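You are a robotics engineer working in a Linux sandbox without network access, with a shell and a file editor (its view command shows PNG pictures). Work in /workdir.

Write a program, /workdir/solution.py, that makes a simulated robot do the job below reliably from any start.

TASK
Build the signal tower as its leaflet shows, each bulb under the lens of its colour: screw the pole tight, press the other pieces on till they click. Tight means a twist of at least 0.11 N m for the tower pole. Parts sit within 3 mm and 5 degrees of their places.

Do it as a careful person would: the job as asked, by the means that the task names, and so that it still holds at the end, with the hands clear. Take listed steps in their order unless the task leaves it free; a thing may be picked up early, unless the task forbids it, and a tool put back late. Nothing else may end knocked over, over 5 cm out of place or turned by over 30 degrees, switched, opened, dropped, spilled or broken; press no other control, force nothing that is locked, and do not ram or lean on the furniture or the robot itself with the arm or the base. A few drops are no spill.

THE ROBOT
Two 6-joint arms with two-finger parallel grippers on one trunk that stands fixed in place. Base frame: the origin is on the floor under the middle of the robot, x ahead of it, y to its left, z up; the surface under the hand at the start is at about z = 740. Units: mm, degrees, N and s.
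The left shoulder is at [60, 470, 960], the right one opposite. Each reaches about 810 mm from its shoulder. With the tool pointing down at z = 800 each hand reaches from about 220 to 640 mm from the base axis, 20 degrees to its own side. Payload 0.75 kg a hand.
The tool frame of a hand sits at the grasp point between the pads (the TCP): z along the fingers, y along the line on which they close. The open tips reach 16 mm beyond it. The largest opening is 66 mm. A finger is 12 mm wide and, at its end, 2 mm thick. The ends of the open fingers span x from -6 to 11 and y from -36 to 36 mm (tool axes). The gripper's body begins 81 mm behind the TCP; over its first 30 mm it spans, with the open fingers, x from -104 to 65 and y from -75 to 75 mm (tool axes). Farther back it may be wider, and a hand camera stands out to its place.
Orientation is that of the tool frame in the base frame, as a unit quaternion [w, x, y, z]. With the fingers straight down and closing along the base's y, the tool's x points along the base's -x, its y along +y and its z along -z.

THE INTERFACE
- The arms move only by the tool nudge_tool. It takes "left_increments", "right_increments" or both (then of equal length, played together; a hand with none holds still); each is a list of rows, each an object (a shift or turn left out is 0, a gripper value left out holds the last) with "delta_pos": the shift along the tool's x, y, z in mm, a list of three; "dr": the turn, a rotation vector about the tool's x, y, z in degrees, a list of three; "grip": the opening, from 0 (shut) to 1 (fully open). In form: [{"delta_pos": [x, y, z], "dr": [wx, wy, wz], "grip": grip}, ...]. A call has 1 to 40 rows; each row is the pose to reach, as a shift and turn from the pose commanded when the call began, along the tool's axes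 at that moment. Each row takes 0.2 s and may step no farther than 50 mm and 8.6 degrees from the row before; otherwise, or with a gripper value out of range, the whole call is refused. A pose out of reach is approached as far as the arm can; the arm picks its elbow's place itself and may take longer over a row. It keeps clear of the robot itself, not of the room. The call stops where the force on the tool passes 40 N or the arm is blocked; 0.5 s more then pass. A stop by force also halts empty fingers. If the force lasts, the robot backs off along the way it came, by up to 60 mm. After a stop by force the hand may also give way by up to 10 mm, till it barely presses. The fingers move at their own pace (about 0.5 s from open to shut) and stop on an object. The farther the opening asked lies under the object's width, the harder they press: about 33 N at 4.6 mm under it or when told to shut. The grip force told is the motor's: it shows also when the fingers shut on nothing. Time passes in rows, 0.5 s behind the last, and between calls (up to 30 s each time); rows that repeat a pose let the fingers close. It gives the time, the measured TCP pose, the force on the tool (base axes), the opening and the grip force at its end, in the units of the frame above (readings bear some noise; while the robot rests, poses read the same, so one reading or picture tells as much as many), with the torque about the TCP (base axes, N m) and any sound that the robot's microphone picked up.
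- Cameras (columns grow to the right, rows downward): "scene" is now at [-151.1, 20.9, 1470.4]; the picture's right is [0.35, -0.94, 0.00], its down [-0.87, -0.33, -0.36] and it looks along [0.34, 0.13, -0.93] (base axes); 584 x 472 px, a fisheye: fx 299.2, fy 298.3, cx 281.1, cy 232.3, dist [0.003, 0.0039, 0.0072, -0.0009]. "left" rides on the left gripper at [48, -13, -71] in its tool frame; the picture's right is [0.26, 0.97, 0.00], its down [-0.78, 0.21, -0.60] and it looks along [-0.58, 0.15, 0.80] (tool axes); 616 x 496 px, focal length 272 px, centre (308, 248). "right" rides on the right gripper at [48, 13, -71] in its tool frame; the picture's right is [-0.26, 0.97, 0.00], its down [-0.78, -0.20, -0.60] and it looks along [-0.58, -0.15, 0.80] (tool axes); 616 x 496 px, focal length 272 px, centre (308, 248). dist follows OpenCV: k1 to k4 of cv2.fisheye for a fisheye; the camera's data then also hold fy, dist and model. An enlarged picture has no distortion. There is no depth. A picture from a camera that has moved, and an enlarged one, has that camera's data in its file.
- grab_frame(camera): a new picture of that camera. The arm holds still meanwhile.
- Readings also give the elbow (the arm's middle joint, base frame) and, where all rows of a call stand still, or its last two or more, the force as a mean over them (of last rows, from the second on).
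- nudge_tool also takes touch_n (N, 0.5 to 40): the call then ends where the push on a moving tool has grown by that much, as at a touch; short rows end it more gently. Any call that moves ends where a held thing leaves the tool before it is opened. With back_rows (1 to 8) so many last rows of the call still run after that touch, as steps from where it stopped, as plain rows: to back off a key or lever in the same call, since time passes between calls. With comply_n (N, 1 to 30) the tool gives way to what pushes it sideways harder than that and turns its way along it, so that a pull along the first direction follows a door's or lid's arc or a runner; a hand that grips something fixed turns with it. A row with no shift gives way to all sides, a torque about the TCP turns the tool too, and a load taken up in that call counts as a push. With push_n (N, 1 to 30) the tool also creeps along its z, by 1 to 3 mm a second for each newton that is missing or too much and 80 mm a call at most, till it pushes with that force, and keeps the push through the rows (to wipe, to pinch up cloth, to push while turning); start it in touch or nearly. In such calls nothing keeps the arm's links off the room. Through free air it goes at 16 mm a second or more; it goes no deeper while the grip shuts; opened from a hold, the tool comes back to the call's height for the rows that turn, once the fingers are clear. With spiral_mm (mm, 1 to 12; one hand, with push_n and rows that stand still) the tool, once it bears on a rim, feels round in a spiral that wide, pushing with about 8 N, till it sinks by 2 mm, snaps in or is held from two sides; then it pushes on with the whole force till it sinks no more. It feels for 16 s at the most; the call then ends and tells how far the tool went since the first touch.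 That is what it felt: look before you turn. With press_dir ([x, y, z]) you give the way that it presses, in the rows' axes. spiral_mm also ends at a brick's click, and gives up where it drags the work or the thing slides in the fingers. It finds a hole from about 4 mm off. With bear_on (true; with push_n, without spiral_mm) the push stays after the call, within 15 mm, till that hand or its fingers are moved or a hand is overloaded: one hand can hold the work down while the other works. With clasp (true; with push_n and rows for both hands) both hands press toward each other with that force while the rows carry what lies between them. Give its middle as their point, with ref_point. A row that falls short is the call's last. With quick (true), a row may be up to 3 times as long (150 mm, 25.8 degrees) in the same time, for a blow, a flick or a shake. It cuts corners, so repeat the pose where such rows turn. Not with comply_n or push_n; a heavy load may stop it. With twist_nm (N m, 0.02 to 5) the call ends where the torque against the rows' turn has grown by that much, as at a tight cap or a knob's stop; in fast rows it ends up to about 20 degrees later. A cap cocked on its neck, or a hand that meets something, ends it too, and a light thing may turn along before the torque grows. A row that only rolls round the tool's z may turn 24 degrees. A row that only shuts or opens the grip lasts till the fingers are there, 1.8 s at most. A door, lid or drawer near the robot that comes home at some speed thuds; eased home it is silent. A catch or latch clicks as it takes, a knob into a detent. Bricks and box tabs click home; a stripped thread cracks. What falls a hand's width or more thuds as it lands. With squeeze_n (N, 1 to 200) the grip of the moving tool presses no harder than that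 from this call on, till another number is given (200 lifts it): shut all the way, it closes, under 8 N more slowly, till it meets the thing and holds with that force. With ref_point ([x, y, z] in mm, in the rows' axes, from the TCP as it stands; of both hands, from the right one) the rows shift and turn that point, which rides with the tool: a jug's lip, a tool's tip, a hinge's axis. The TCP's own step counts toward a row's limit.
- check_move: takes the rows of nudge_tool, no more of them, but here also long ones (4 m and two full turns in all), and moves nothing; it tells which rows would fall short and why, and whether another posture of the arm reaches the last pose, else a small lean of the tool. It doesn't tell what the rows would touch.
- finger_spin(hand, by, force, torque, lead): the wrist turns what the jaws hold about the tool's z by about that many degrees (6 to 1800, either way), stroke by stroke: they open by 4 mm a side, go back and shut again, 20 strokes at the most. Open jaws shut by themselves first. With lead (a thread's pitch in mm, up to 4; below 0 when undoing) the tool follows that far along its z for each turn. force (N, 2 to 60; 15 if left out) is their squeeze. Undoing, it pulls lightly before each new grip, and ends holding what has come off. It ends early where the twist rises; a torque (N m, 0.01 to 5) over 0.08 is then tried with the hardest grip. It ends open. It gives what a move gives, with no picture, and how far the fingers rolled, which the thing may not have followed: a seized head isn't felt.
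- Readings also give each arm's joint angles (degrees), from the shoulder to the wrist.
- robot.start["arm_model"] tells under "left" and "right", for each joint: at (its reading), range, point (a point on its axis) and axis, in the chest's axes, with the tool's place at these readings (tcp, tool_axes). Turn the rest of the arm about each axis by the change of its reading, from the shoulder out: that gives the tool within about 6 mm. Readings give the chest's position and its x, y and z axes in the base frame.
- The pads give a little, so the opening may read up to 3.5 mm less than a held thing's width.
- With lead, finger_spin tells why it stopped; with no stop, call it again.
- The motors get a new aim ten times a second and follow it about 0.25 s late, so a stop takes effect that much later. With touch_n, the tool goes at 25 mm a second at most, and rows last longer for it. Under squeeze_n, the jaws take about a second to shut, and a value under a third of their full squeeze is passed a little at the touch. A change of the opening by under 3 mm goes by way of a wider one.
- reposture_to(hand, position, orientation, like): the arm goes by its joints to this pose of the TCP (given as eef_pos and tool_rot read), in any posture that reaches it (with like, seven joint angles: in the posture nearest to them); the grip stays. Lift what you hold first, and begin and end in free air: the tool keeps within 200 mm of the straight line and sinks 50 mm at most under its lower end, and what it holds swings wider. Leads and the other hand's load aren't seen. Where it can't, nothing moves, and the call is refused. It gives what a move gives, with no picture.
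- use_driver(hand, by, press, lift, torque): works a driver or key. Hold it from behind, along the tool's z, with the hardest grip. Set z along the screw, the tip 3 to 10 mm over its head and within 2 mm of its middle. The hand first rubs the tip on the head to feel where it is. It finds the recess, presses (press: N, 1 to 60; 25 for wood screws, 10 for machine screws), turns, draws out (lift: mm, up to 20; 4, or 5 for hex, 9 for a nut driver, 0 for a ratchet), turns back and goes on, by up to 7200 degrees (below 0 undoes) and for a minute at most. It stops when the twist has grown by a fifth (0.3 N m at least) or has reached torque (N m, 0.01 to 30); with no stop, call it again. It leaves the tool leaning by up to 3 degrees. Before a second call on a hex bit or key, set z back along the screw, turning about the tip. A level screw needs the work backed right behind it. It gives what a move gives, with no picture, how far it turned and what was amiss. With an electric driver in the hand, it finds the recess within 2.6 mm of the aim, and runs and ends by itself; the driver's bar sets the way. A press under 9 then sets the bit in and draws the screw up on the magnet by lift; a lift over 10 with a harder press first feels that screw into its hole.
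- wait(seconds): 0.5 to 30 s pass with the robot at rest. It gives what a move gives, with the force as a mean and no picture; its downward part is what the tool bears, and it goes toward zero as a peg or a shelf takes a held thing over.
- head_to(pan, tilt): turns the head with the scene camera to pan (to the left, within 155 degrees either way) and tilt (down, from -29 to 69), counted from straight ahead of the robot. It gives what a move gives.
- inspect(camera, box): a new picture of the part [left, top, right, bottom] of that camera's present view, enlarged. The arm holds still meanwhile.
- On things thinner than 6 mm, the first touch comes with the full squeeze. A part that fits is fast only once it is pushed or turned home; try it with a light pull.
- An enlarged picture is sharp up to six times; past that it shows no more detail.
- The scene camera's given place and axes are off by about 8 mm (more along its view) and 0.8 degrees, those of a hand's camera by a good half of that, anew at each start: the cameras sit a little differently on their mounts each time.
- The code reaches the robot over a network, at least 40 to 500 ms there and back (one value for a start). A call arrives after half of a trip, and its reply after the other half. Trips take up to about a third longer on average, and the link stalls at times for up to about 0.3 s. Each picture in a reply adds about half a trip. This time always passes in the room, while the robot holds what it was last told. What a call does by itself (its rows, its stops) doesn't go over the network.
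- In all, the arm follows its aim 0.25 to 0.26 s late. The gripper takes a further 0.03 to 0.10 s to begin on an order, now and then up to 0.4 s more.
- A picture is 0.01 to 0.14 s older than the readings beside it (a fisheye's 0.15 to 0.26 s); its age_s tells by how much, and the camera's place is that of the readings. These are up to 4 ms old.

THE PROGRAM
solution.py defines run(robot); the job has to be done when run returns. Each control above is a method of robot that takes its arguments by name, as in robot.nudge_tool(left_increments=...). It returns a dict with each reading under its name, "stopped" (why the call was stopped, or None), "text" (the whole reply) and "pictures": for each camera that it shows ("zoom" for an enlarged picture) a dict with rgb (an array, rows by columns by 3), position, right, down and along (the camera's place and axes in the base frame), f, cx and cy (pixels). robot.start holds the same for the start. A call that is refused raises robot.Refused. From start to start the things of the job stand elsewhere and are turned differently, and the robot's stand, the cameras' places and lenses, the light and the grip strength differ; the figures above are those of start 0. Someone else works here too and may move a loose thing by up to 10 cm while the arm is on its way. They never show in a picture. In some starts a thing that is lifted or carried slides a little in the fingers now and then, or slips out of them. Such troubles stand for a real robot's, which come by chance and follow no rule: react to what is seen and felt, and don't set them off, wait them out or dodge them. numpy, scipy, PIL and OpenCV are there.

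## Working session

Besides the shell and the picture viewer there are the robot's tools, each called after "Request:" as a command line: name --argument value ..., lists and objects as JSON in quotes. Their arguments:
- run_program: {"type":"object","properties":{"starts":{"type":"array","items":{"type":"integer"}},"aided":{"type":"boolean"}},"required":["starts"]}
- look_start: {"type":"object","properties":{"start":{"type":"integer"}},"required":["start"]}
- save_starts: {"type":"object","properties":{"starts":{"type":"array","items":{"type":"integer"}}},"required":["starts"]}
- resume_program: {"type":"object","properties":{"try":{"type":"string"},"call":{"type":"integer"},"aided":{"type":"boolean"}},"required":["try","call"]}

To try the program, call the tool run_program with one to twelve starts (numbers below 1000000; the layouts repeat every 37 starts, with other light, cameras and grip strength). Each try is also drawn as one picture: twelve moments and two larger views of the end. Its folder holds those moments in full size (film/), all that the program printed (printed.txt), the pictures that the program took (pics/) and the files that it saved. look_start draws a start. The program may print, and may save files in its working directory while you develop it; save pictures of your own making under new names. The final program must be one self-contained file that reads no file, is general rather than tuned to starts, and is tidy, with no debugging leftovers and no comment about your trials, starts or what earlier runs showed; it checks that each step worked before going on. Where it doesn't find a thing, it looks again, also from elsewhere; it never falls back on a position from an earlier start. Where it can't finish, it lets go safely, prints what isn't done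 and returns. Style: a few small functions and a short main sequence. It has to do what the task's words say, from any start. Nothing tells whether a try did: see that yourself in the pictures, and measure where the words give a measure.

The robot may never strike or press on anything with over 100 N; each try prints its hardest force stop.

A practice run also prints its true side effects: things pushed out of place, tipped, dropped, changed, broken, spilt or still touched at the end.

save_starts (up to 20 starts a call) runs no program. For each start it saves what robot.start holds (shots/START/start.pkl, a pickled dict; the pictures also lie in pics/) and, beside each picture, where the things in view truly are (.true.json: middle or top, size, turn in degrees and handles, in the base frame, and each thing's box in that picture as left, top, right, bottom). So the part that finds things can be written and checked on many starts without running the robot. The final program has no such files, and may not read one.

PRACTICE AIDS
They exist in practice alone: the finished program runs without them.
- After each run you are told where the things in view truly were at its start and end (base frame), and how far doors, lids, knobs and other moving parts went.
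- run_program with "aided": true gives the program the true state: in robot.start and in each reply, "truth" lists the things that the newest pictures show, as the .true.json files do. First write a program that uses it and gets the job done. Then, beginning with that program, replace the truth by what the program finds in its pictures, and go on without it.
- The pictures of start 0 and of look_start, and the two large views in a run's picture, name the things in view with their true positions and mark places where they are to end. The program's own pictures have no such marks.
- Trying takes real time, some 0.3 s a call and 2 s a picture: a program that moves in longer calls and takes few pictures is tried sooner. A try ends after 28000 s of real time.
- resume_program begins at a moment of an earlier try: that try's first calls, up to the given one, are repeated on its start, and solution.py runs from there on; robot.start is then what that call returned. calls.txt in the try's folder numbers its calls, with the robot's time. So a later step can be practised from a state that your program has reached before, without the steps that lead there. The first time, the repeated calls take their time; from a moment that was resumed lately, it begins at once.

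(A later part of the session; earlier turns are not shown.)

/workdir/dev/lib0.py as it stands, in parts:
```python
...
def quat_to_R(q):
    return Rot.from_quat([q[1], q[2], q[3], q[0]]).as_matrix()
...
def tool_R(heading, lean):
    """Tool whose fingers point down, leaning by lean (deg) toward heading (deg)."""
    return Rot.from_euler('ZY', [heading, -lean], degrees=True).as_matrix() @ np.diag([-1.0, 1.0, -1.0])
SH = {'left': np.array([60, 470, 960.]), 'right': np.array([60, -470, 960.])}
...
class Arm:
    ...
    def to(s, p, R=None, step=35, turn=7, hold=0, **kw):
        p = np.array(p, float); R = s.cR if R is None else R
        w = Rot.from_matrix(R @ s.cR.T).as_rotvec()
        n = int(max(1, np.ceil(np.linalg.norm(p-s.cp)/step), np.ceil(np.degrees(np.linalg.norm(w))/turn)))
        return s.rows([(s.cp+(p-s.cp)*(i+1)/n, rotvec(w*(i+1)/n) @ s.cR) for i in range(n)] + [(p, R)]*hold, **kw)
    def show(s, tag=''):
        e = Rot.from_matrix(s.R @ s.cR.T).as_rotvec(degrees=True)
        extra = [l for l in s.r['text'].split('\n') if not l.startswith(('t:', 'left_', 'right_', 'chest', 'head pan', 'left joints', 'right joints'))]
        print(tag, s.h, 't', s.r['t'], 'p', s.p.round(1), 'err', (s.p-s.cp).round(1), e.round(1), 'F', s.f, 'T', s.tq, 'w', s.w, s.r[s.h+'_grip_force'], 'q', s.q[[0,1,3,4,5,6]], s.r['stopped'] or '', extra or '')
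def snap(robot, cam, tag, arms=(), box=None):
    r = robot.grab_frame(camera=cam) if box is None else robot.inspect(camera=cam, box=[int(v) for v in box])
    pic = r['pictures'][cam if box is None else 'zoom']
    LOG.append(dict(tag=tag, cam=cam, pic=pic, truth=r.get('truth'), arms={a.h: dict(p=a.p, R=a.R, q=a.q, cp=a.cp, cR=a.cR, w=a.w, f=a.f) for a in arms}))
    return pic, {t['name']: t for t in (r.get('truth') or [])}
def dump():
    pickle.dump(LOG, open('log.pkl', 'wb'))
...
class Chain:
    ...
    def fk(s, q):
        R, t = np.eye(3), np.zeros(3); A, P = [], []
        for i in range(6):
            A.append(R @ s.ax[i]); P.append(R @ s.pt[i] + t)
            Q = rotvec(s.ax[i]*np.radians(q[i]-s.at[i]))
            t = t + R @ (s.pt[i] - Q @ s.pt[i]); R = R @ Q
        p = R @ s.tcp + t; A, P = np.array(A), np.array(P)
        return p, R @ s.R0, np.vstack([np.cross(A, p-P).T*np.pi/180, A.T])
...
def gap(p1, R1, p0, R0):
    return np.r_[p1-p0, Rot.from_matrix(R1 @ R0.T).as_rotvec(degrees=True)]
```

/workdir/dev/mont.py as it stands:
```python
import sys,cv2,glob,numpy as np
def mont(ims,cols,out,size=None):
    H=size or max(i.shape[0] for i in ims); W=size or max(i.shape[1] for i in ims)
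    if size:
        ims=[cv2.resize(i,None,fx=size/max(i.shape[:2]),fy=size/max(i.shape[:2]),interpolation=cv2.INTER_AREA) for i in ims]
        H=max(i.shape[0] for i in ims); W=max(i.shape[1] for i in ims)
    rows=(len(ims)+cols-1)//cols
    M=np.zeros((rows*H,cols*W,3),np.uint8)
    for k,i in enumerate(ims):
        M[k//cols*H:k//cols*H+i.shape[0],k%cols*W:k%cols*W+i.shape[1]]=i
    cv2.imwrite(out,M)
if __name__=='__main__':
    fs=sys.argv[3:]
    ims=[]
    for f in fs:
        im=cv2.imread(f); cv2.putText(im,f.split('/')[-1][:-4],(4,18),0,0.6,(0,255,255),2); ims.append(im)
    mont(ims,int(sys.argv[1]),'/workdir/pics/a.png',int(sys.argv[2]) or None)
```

View /workdir/pics/a.png

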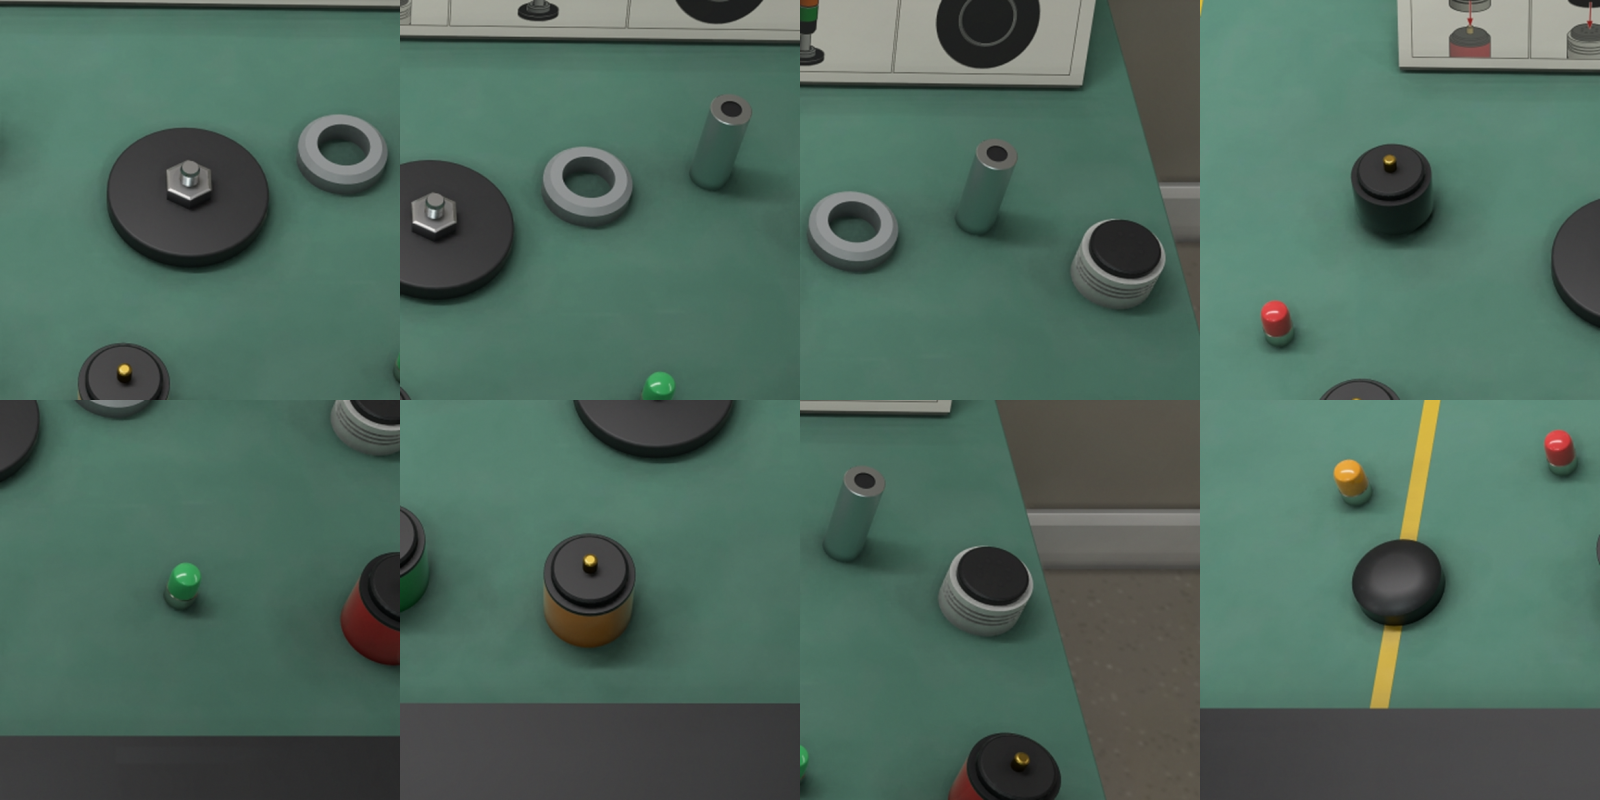

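View /workdir/pics/b.png

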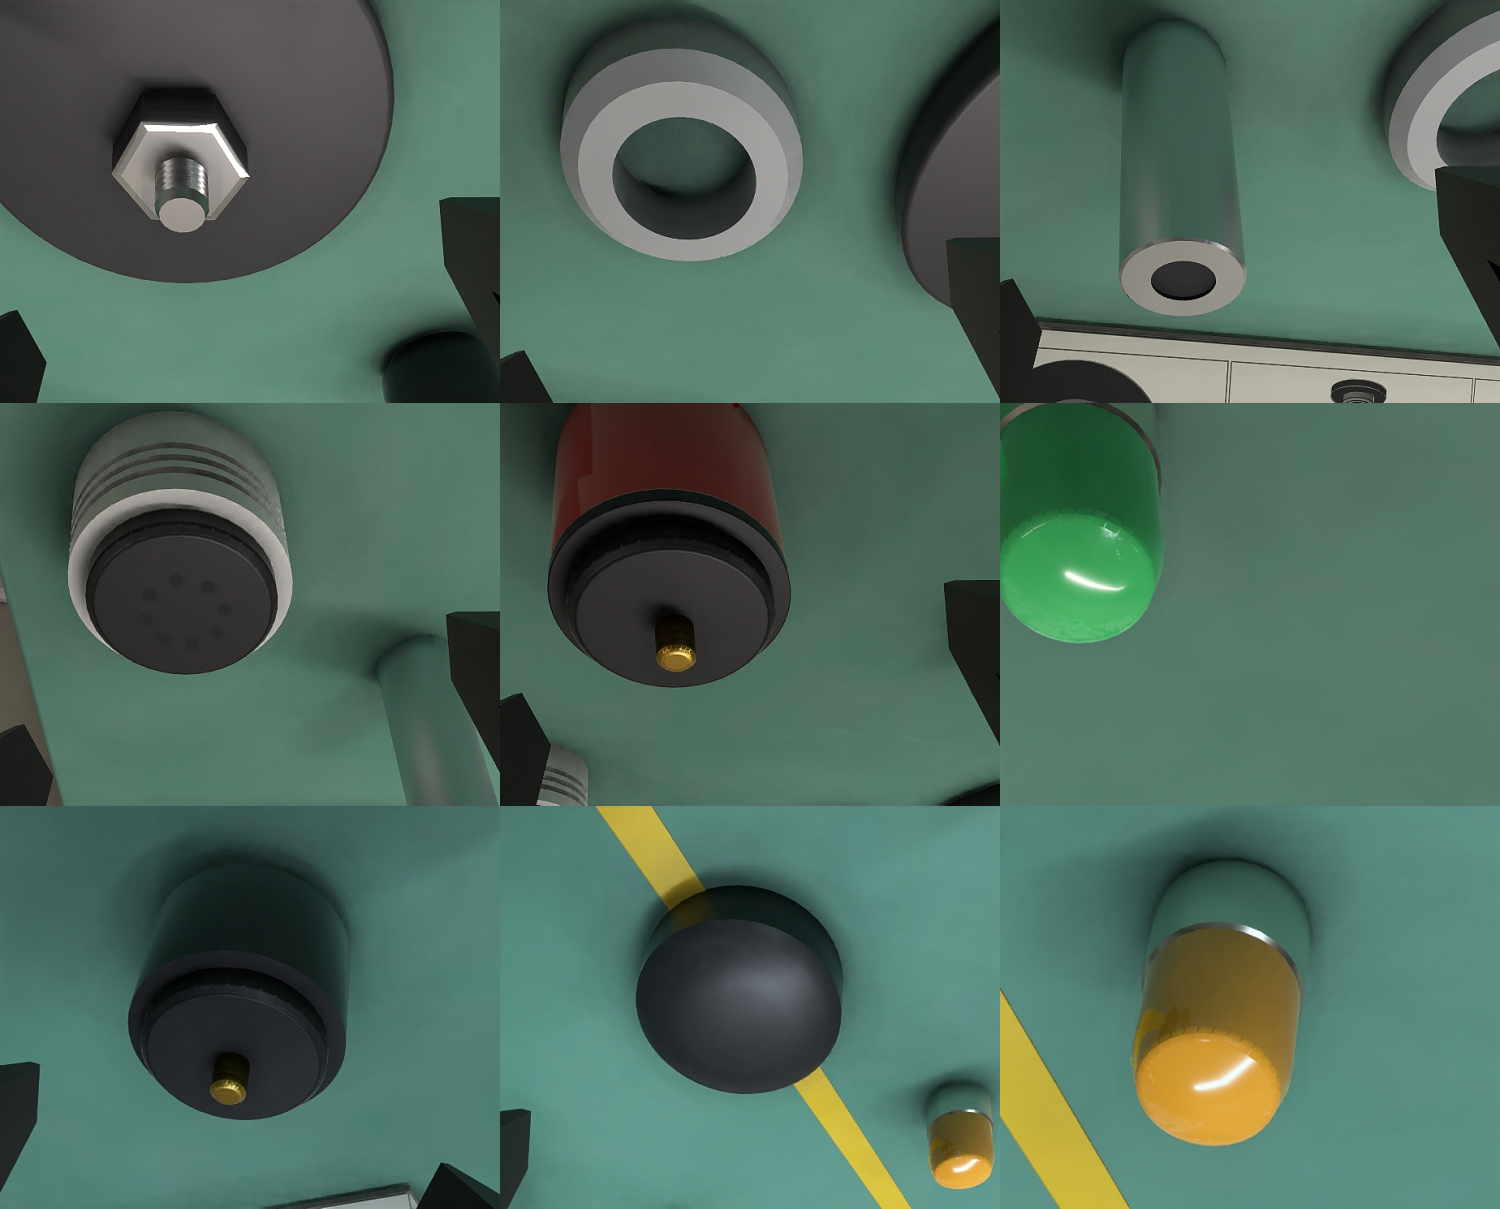

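```bash
cd /workdir; python3 - <<'EOF'
import pickle,sys,cv2,numpy as np
exec(open('dev/lib0.py').read())
class Rb: start=pickle.load(open('shots/0/start.pkl','rb'))
C=Chain(Rb,'right')
D=pickle.load(open('runs/006_start0/fric.pkl','rb'))
np.set_printoptions(suppress=True,linewidth=250,precision=2)
def ik(p,R,q):
    q=q.copy()
    for i in range(6):
        pp,RR,J=C.fk(q); q+=np.linalg.solve(J,gap(p,R,pp,RR))
    return q
for x in D[32:96]+D[128:160:2]:
    q=ik(x['p'],x['R'],x['q']); c=ik(x['cp'],x['cR'],x['q'])
    el=np.array(x['elbow'])-SH['right']
    print(x['j'],x['sgn'],'c',c[[1,2,4]],'q',q[[1,2,4]],'rd',x['q'][[1,2,4]],'el %.2f'%np.degrees(np.arctan2(np.hypot(*el[:2]),el[2])),'dz %.1f'%(x['p'][2]-x['cp'][2]))
EOF
```

```text
1 1 c [35.61 69.4  45.19] q [35.34 69.45 45.42] rd [35.4 69.4 45.5] el 46.70 dz 2.1
1 1 c [35.76 69.4  45.2 ] q [35.35 69.43 45.44] rd [35.4 69.4 45.5] el 46.81 dz 3.7
1 1 c [35.91 69.39 45.2 ] q [35.41 69.32 45.48] rd [35.4 69.4 45.4] el 46.81 dz 5.3
1 1 c [36.06 69.39 45.2 ] q [35.59 69.28 45.59] rd [35.5 69.3 45.6] el 47.16 dz 5.1
1 1 c [36.22 69.38 45.2 ] q [35.6  69.31 45.41] rd [35.6 69.3 45.4] el 47.16 dz 6.7
1 1 c [36.37 69.37 45.21] q [35.67 69.45 45.09] rd [35.7 69.4 45.2] el 47.16 dz 7.1
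1 1 c [36.53 69.37 45.21] q [35.96 69.28 45.43] rd [35.9 69.4 45.3] el 47.22 dz 6.2
1 1 c [36.68 69.36 45.21] q [36.06 69.39 45.23] rd [36.  69.4 45.4] el 47.22 dz 6.4
1 -1 c [36.53 69.36 45.21] q [36.16 69.3  45.37] rd [36.1 69.4 45.4] el 47.72 dz 4.1
1 -1 c [36.37 69.37 45.21] q [36.13 69.38 45.49] rd [36.1 69.3 45.6] el 47.72 dz 2.1
1 -1 c [36.22 69.37 45.21] q [36.17 68.93 45.9 ] rd [36.1 68.9 46. ] el 47.72 dz 2.4
1 -1 c [36.07 69.37 45.21] q [36.19 68.86 45.97] rd [36.1 68.9 46. ] el 47.72 dz 0.9
1 -1 c [35.92 69.37 45.21] q [36.19 68.87 45.72] rd [36.1 68.9 45.7] el 47.72 dz -0.3
1 -1 c [35.77 69.37 45.21] q [36.2  68.84 45.73] rd [36.1 68.9 45.7] el 47.72 dz -1.9
1 -1 c [35.62 69.37 45.21] q [36.2  68.84 45.73] rd [36.2 68.9 45.7] el 47.72 dz -3.5
1 -1 c [35.48 69.37 45.21] q [36.19 68.88 45.7 ] rd [36.2 68.9 45.7] el 47.72 dz -5.2
1 -1 c [35.33 69.36 45.21] q [36.19 68.95 45.52] rd [36.2 69.  45.5] el 47.72 dz -7.0
1 -1 c [35.18 69.35 45.22] q [36.18 68.99 45.49] rd [36.1 69.  45.5] el 47.72 dz -8.7
1 -1 c [35.04 69.34 45.22] q [36.2  68.94 45.66] rd [36.1 69.  45.6] el 47.72 dz -10.4
1 -1 c [34.89 69.33 45.22] q [36.14 68.99 45.81] rd [36.1 69.  45.8] el 47.72 dz -12.0
1 -1 c [34.75 69.32 45.23] q [36.21 68.79 45.94] rd [36.1 69.  45.7] el 47.72 dz -13.2
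1 -1 c [34.61 69.31 45.23] q [36.11 69.   45.68] rd [36.1 69.  45.7] el 47.72 dz -14.7
1 -1 c [34.47 69.29 45.24] q [36.11 69.   45.68] rd [36.1 69.  45.7] el 47.72 dz -16.3
1 -1 c [34.33 69.28 45.25] q [36.09 68.97 45.73] rd [36.  69.  45.7] el 47.52 dz -17.6
1 1 c [34.47 69.29 45.24] q [36.09 68.93 45.77] rd [36.  69.  45.7] el 47.52 dz -15.8
1 1 c [34.61 69.31 45.23] q [36.03 69.   45.63] rd [36.  69.  45.6] el 47.52 dz -13.8
1 1 c [34.75 69.32 45.23] q [36.   69.08 45.33] rd [36.  69.1 45.4] el 47.52 dz -11.9
1 1 c [34.9  69.33 45.22] q [35.98 69.11 45.32] rd [36.  69.1 45.4] el 47.52 dz -10.3
1 1 c [35.04 69.34 45.22] q [36.03 69.18 45.35] rd [36.  69.3 45.3] el 47.52 dz -9.7
1 1 c [35.19 69.35 45.22] q [36.03 69.18 45.35] rd [35.9 69.3 45.3] el 47.52 dz -8.1
1 1 c [35.33 69.35 45.21] q [36.01 69.23 45.28] rd [35.9 69.3 45.3] el 47.52 dz -6.5
1 1 c [35.48 69.36 45.21] q [36.   69.22 45.3 ] rd [35.9 69.3 45.3] el 47.52 dz -4.8
2 1 c [35.48 69.66 45.21] q [36.   69.21 45.31] rd [35.9 69.3 45.3] el 47.52 dz -2.7
2 1 c [35.48 69.96 45.21] q [36.06 69.12 45.53] rd [35.9 69.3 45.5] el 47.52 dz -1.0
2 1 c [35.48 70.26 45.21] q [35.94 69.89 45.36] rd [35.9 69.9 45.4] el 47.52 dz -2.7
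2 1 c [35.48 70.56 45.21] q [35.98 70.11 45.4 ] rd [35.9 70.2 45.4] el 47.52 dz -2.6
2 1 c [35.48 70.86 45.21] q [35.94 70.88 45.19] rd [35.9 70.8 45.3] el 47.52 dz -5.0
2 1 c [35.48 71.16 45.21] q [36.04 71.15 45.29] rd [35.9 71.3 45.2] el 47.52 dz -6.0
2 1 c [35.48 71.46 45.21] q [36.03 71.2  45.29] rd [35.9 71.4 45.2] el 47.52 dz -4.3
2 1 c [35.47 71.76 45.21] q [35.93 71.86 45.11] rd [35.9 71.8 45.2] el 47.52 dz -5.3
2 -1 c [35.48 71.46 45.21] q [35.94 71.69 45.55] rd [35.9 71.7 45.6] el 47.52 dz -6.9
2 -1 c [35.49 71.15 45.21] q [35.97 71.63 45.45] rd [35.9 71.7 45.5] el 47.52 dz -8.7
2 -1 c [35.5  70.84 45.22] q [35.98 71.14 45.55] rd [35.9 71.2 45.5] el 47.52 dz -7.6
2 -1 c [35.51 70.53 45.22] q [35.96 71.12 45.49] rd [35.9 71.2 45.5] el 47.52 dz -9.2
2 -1 c [35.52 70.21 45.22] q [36.04 70.04 45.82] rd [35.9 70.2 45.7] el 47.52 dz -5.4
2 -1 c [35.52 69.91 45.22] q [35.99 69.61 45.82] rd [35.9 69.7 45.8] el 47.52 dz -4.0
2 -1 c [35.53 69.6  45.22] q [35.99 69.55 45.84] rd [35.9 69.6 45.8] el 47.52 dz -5.6
2 -1 c [35.53 69.29 45.22] q [35.99 69.13 45.88] rd [35.9 69.2 45.9] el 47.52 dz -4.8
2 -1 c [35.54 68.99 45.22] q [36.   68.71 46.04] rd [35.9 68.9 45.9] el 47.52 dz -4.5
2 -1 c [35.55 68.68 45.22] q [35.96 68.64 45.92] rd [35.9 68.7 45.9] el 47.52 dz -5.4
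2 -1 c [35.55 68.38 45.22] q [36.   68.14 46.02] rd [35.9 68.3 45.9] el 47.52 dz -4.6
2 -1 c [35.56 68.07 45.22] q [36.05 67.61 46.12] rd [35.9 67.8 46. ] el 47.52 dz -3.8
2 -1 c [35.56 67.76 45.22] q [36.04 67.32 46.04] rd [35.9 67.5 45.9] el 47.52 dz -3.5
2 -1 c [35.57 67.46 45.22] q [36.02 67.26 45.85] rd [35.9 67.3 45.8] el 47.52 dz -4.6
2 -1 c [35.57 67.16 45.22] q [36.06 66.67 45.98] rd [35.9 66.8 45.9] el 47.52 dz -3.3
2 -1 c [35.57 66.85 45.22] q [36.04 66.65 45.91] rd [36.  66.8 45.9] el 47.52 dz -4.9
2 1 c [35.57 67.16 45.22] q [35.98 66.87 45.37] rd [36.  66.9 45.4] el 47.52 dz -2.8
2 1 c [35.57 67.46 45.22] q [35.99 67.45 45.27] rd [36.  67.5 45.3] el 47.52 dz -4.6
2 1 c [35.57 67.76 45.22] q [36.04 67.66 45.39] rd [36.  67.8 45.3] el 47.52 dz -4.7
2 1 c [35.56 68.07 45.22] q [36.01 67.78 45.3 ] rd [36.  67.8 45.3] el 47.52 dz -2.9
2 1 c [35.56 68.37 45.22] q [36.1  67.96 45.45] rd [36.  68.2 45.2] el 47.52 dz -3.4
2 1 c [35.56 68.67 45.22] q [36.08 68.37 45.31] rd [35.9 68.6 45.2] el 47.52 dz -3.7
2 1 c [35.56 68.97 45.22] q [36.   68.66 45.27] rd [35.9 68.7 45.2] el 47.52 dz -2.7
2 1 c [35.56 69.27 45.22] q [36.   68.88 45.26] rd [35.9 69.  45.2] el 47.52 dz -2.1
4 1 c [35.56 69.33 45.67] q [36.   69.04 45.68] rd [36.  69.1 45.7] el 47.52 dz -2.8
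4 1 c [35.56 69.33 46.67] q [35.98 69.16 46.92] rd [36.  69.2 46.9] el 47.52 dz -3.8
4 1 c [35.56 69.33 47.67] q [35.98 69.15 48.19] rd [36.  69.2 48.2] el 47.52 dz -4.2
4 1 c [35.55 69.33 48.67] q [35.98 69.24 49.26] rd [35.9 69.3 49.2] el 47.52 dz -4.8
4 -1 c [35.55 69.33 48.67] q [35.92 69.35 49.14] rd [35.9 69.3 49.2] el 47.52 dz -4.7
4 -1 c [35.56 69.32 47.67] q [36.05 69.08 48.05] rd [35.9 69.3 47.9] el 47.52 dz -4.1
4 -1 c [35.57 69.32 46.66] q [36.02 69.19 46.95] rd [35.9 69.3 46.9] el 47.52 dz -4.4
4 -1 c [35.58 69.31 45.66] q [35.99 69.1  46.7 ] rd [35.9 69.2 46.7] el 47.52 dz -4.6
4 -1 c [35.59 69.31 44.66] q [36.05 68.83 45.48] rd [35.9 69.  45.3] el 47.52 dz -3.1
4 -1 c [35.6  69.3  43.65] q [36.01 68.94 44.88] rd [35.9 69.  44.9] el 47.52 dz -4.1
4 -1 c [35.62 69.29 42.65] q [35.97 68.96 43.61] rd [36.  68.9 43.7] el 47.52 dz -3.3
4 -1 c [35.63 69.28 41.65] q [36.03 68.66 42.91] rd [36.  68.8 42.8] el 47.52 dz -2.5
4 1 c [35.63 69.28 41.64] q [36.04 68.65 42.14] rd [36.  68.8 42.1] el 47.52 dz -1.0
4 1 c [35.63 69.28 42.65] q [36.03 69.01 42.59] rd [36.  69.1 42.6] el 47.52 dz -2.4
4 1 c [35.63 69.28 43.65] q [36.08 69.04 43.71] rd [36.  69.2 43.7] el 47.52 dz -3.3
4 1 c [35.63 69.28 44.65] q [36.01 69.19 44.79] rd [36.  69.2 44.8] el 47.52 dz -3.7
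```

```bash
cd /workdir; python3 - <<'EOF'
import pickle,sys,cv2,numpy as np
sys.path.insert(0,'dev')
from mont import mont
L=pickle.load(open('runs/006_start0/log.pkl','rb'))
mont([L[i]['pic']['rgb'][...,::-1].copy() for i in (9,13,16,19,22,25,28,31,37)],3,'pics/a.png',500)
# leaflets and fingers over the starts
exec(open('dev/lib0.py').read())
import json
ims=[]
for s in range(37):
    st=pickle.load(open(f'shots/{s}/start.pkl','rb'))
    ims.append(st['pictures']['right']['rgb'][...,::-1].copy())
mont(ims[:20],5,'pics/b.png',380)
print([ (round(pickle.load(open(f'shots/{s}/start.pkl','rb'))['pictures']['right']['f']),round(pickle.load(open(f'shots/{s}/start.pkl','rb'))['pictures']['left']['f'])) for s in range(37)])
for s in range(8):
    st=pickle.load(open(f'shots/{s}/start.pkl','rb'))
    for h in ('left','right'):
        R=quat_to_R(st[h+'_tool_rot']);c=st['pictures'][h]
        print(s,h,(R.T@(c['position']-st[h+'_eef_pos'])).round(1),(R.T@c['along']).round(3),(R.T@c['right']).round(3),c['cx'],c['cy'],c['rgb'].shape,st[h+'_width'])
EOF
```

```text
[(272, 272), (272, 272), (272, 272), (272, 272), (272, 272), (272, 272), (272, 272), (272, 272), (272, 272), (272, 272), (272, 272), (272, 272), (272, 272), (272, 272), (272, 272), (272, 272), (272, 272), (272, 272), (272, 272), (272, 272), (272, 272), (272, 272), (272, 272), (272, 272), (272, 272), (272, 272), (272, 272), (272, 272), (272, 272), (272, 272), (272, 272), (272, 272), (272, 272), (272, 272), (272, 272), (272, 272), (272, 272)]
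0 left [ 47.9 -13.  -71.1] [-0.576  0.152  0.803] [ 0.256  0.967 -0.   ] 308.0 248.0 (496, 616, 3) 66.2
0 right [ 48.8  12.7 -70.8] [-0.577 -0.154  0.802] [-0.256  0.967  0.001] 308.0 248.0 (496, 616, 3) 66.0
1 left [ 47.6 -12.9 -71. ] [-0.578  0.151  0.802] [0.256 0.967 0.003] 308.0 248.0 (496, 616, 3) 66.2
1 right [ 48.2  12.  -70.9] [-0.578 -0.154  0.802] [-0.256  0.967  0.001] 308.0 248.0 (496, 616, 3) 65.9
2 left [ 48.1 -12.1 -71. ] [-0.576  0.151  0.803] [0.255 0.967 0.002] 308.0 248.0 (496, 616, 3) 65.8
2 right [ 47.5  13.5 -70.9] [-0.577 -0.154  0.802] [-0.256  0.967  0.001] 308.0 248.0 (496, 616, 3) 66.1
3 left [ 47.7 -12.9 -71.2] [-0.577  0.153  0.803] [0.256 0.967 0.   ] 308.0 248.0 (496, 616, 3) 65.8
3 right [ 47.7  12.  -71. ] [-0.578 -0.153  0.802] [-0.256  0.967  0.   ] 308.0 248.0 (496, 616, 3) 65.8
4 left [ 47.6 -13.  -71.2] [-0.577  0.152  0.802] [ 0.253  0.967 -0.001] 308.0 248.0 (496, 616, 3) 65.6
4 right [ 47.7  12.1 -71. ] [-0.577 -0.154  0.802] [-0.259  0.966 -0.   ] 308.0 248.0 (496, 616, 3) 65.9
5 left [ 48.4 -12.6 -71.1] [-0.577  0.152  0.802] [0.256 0.967 0.001] 308.0 248.0 (496, 616, 3) 66.3
5 right [ 49.1  12.6 -71. ] [-0.577 -0.153  0.802] [-0.257  0.967  0.   ] 308.0 248.0 (496, 616, 3) 66.0
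6 left [ 47.9 -12.6 -71.1] [-0.574  0.153  0.805] [ 0.257  0.966 -0.001] 308.0 248.0 (496, 616, 3) 66.1
6 right [ 47.3  13.5 -71. ] [-0.576 -0.155  0.803] [-0.257  0.966  0.002] 308.0 248.0 (496, 616, 3) 66.0
7 left [ 47.9 -12.6 -70.9] [-0.576  0.15   0.803] [0.255 0.967 0.002] 308.0 248.0 (496, 616, 3) 65.8
7 right [ 47.6  12.1 -70.7] [-0.577 -0.154  0.802] [-0.257  0.966  0.   ] 308.0 248.0 (496, 616, 3) 65.6
```

View /workdir/pics/a.png

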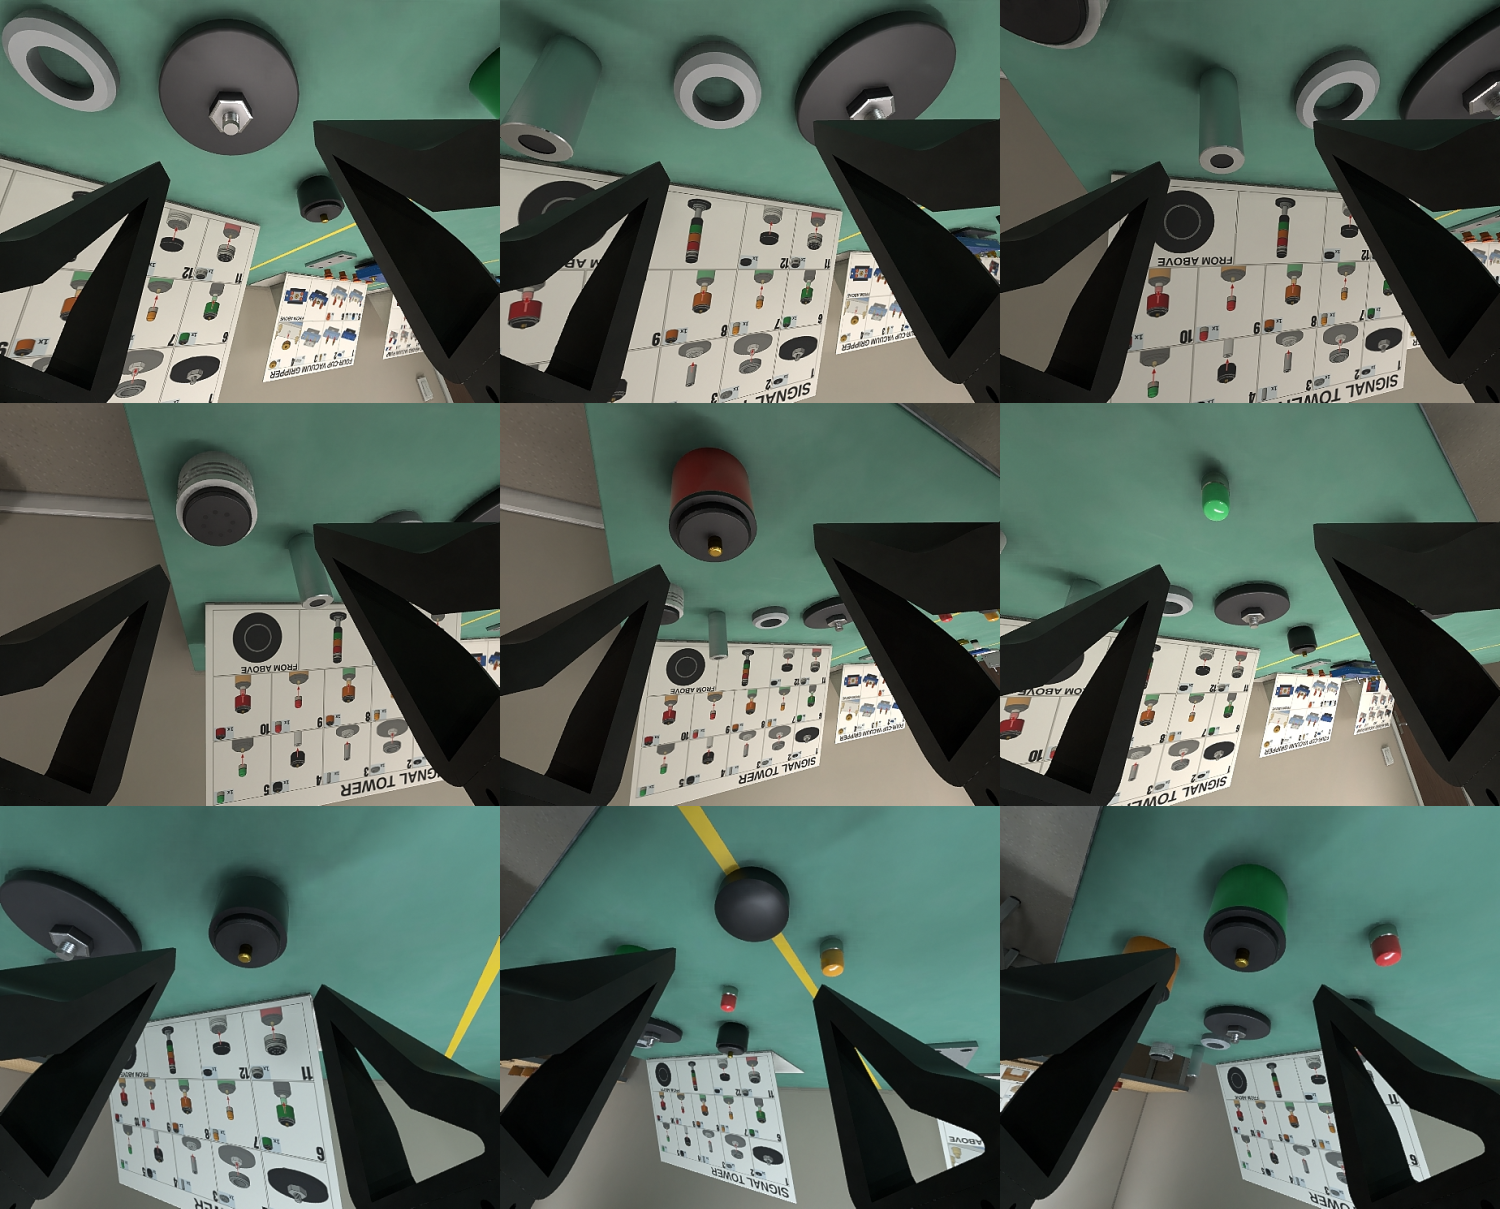

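View /workdir/pics/b.png

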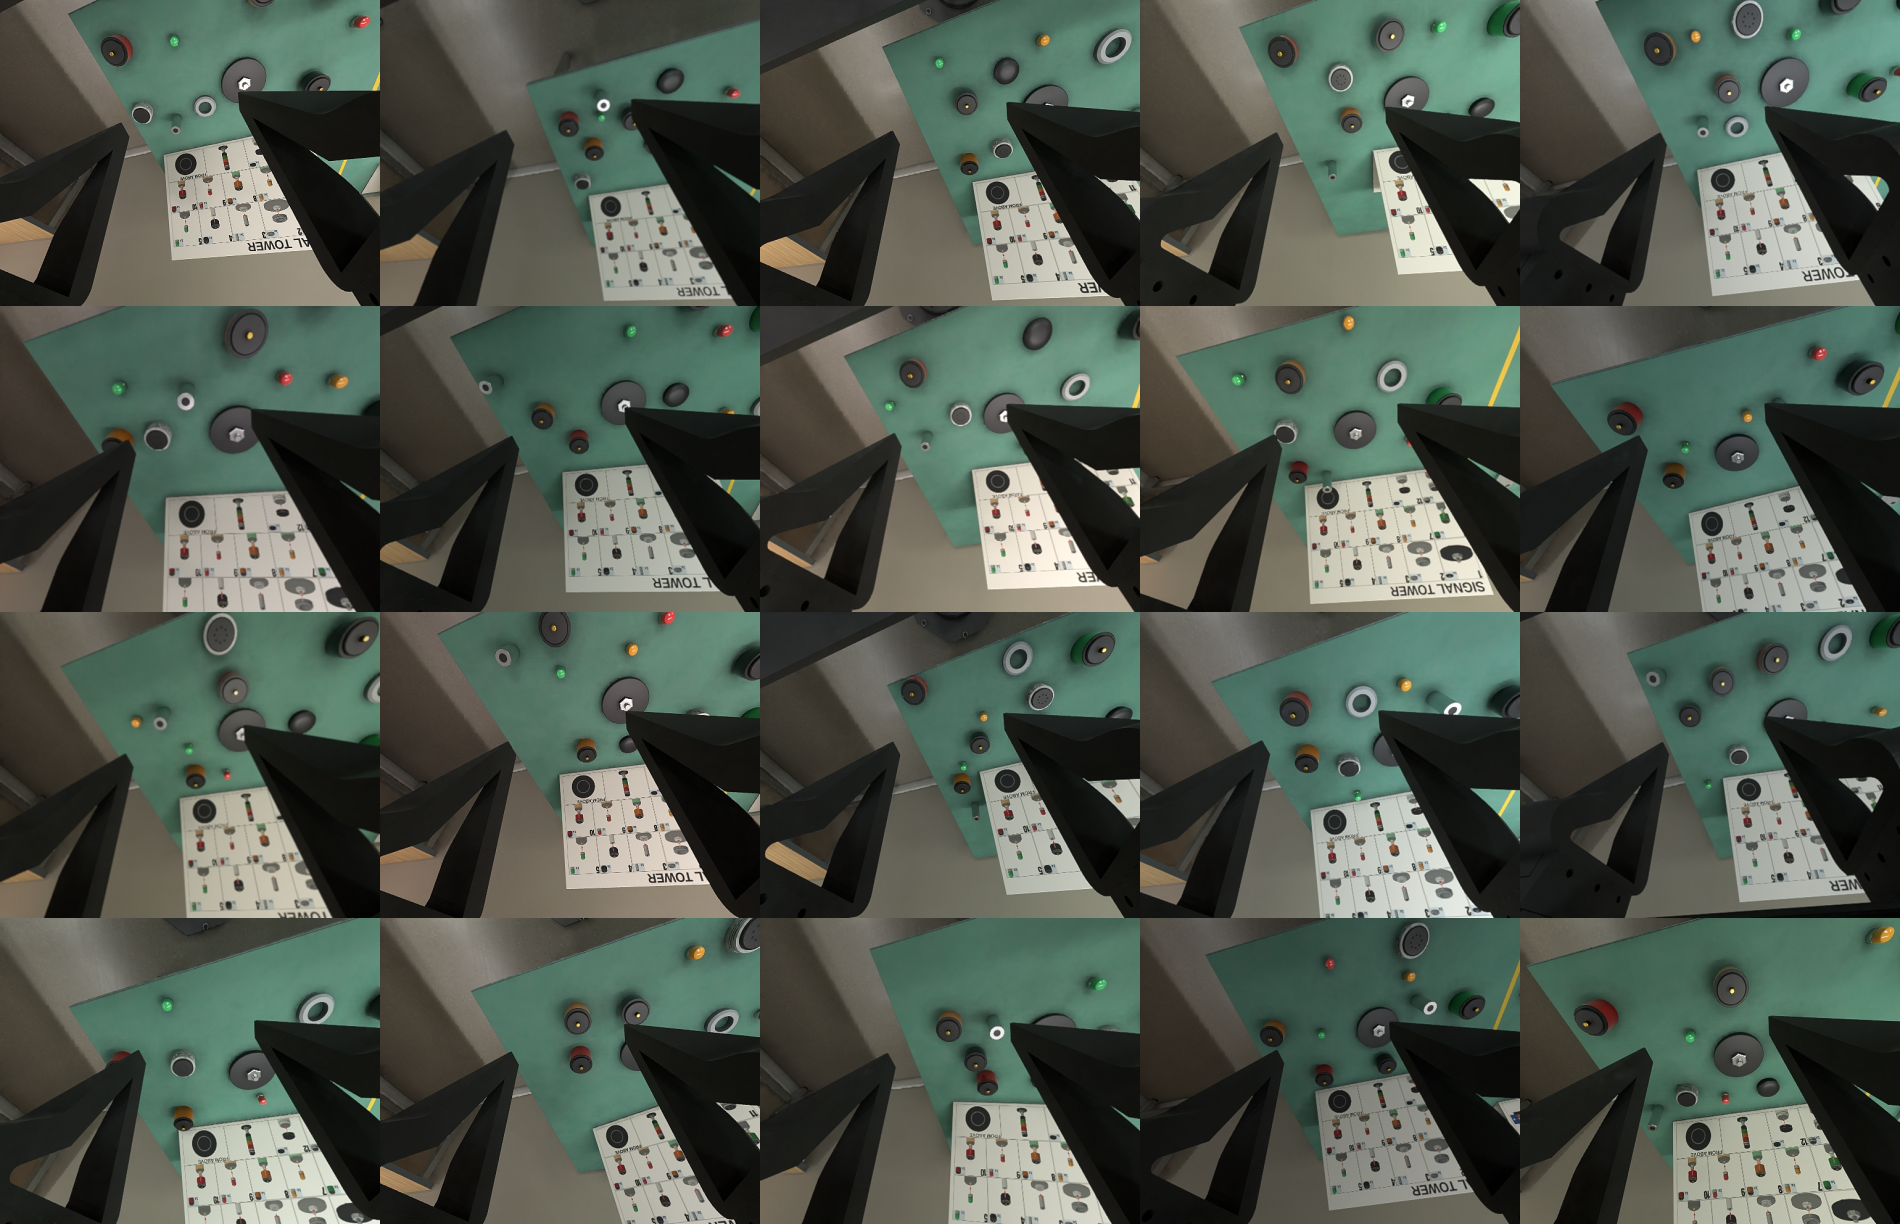

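```bash
cd /workdir; cat > dev/e3.py <<'EOF'
def run(robot):
    L, R = Arm(robot, 'left'), Arm(robot, 'right')
    robot.head_to(pan=0, tilt=55)
    L.to([330, 400, 1150], tool_R(0, 60)); R.to([330, -400, 1150], tool_R(0, 60))
    for A in (L, R):
        for g in (1, 0.5, 0.0):
            A.to(A.cp, grip=g, hold=4); A.show()
            snap(robot, A.h, f'g{g}', [A])
        A.to(A.cp, grip=1, hold=3)
    dump()
EOF
cat dev/lib0.py dev/e3.py > solution.py
python3 - <<'EOF'
import pickle
exec(open('dev/lib0.py').read())
L=pickle.load(open('runs/006_start0/log.pkl','rb'))
for l in L[9:30]:
    a=l['arms'][l['cam']];c=l['pic'];R=a['R']
    print(l['tag'],(R.T@(c['position']-a['p'])).round(1),(R.T@c['along']).round(3),c['f'],c['cx'],c['cy'])
EOF
```

```text
tower foot [ 48.5  12.8 -70.7] [-0.576 -0.153  0.803] 272.4 308.0 248.0
tower foot [ 48.7  13.  -70.6] [-0.578 -0.153  0.801] 272.4 308.0 248.0
tower foot zoom [ 48.6  13.  -70.5] [-0.579 -0.153  0.801] 750.5 327.3 518.0
foot collar [ 48.6  13.1 -70.8] [-0.576 -0.153  0.803] 272.4 308.0 248.0
foot collar [ 48.8  13.  -71. ] [-0.578 -0.154  0.801] 272.4 308.0 248.0
foot collar zoom [ 49.   13.1 -70.7] [-0.577 -0.154  0.802] 750.5 335.6 567.6
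tower pole [ 48.7  12.5 -70.4] [-0.576 -0.155  0.802] 272.4 308.0 248.0
tower pole [ 48.7  12.6 -70.5] [-0.576 -0.154  0.803] 272.4 308.0 248.0
tower pole zoom [ 48.8  12.6 -70.2] [-0.576 -0.154  0.803] 750.5 321.8 479.5
tower buzzer [ 48.8  12.5 -71. ] [-0.575 -0.153  0.803] 272.4 308.0 248.0
tower buzzer [ 48.7  12.6 -70.6] [-0.577 -0.152  0.802] 272.4 308.0 248.0
tower buzzer zoom [ 48.7  12.6 -70.6] [-0.578 -0.152  0.802] 750.5 335.6 531.8
red lens [ 48.7  12.9 -70.8] [-0.576 -0.153  0.803] 272.4 308.0 248.0
red lens [ 49.2  12.3 -70.8] [-0.579 -0.153  0.801] 272.4 308.0 248.0
red lens zoom [ 49.3  12.1 -70.6] [-0.578 -0.154  0.801] 750.5 332.8 493.2
green bulb [ 49.1  13.1 -70.5] [-0.576 -0.153  0.803] 272.4 308.0 248.0
green bulb [ 48.9  12.5 -69.9] [-0.58  -0.15   0.801] 272.4 308.0 248.0
green bulb zoom [ 49.   12.8 -69.6] [-0.581 -0.15   0.8  ] 1688.7 357.6 936.2
terminal housing [ 47.9 -12.8 -70.9] [-0.576  0.15   0.803] 272.4 308.0 248.0
terminal housing [ 48.4 -13.  -70.1] [-0.58   0.152  0.8  ] 272.4 308.0 248.0
terminal housing zoom [ 48.5 -13.  -69.9] [-0.581  0.152  0.8  ] 750.5 299.7 518.0
```

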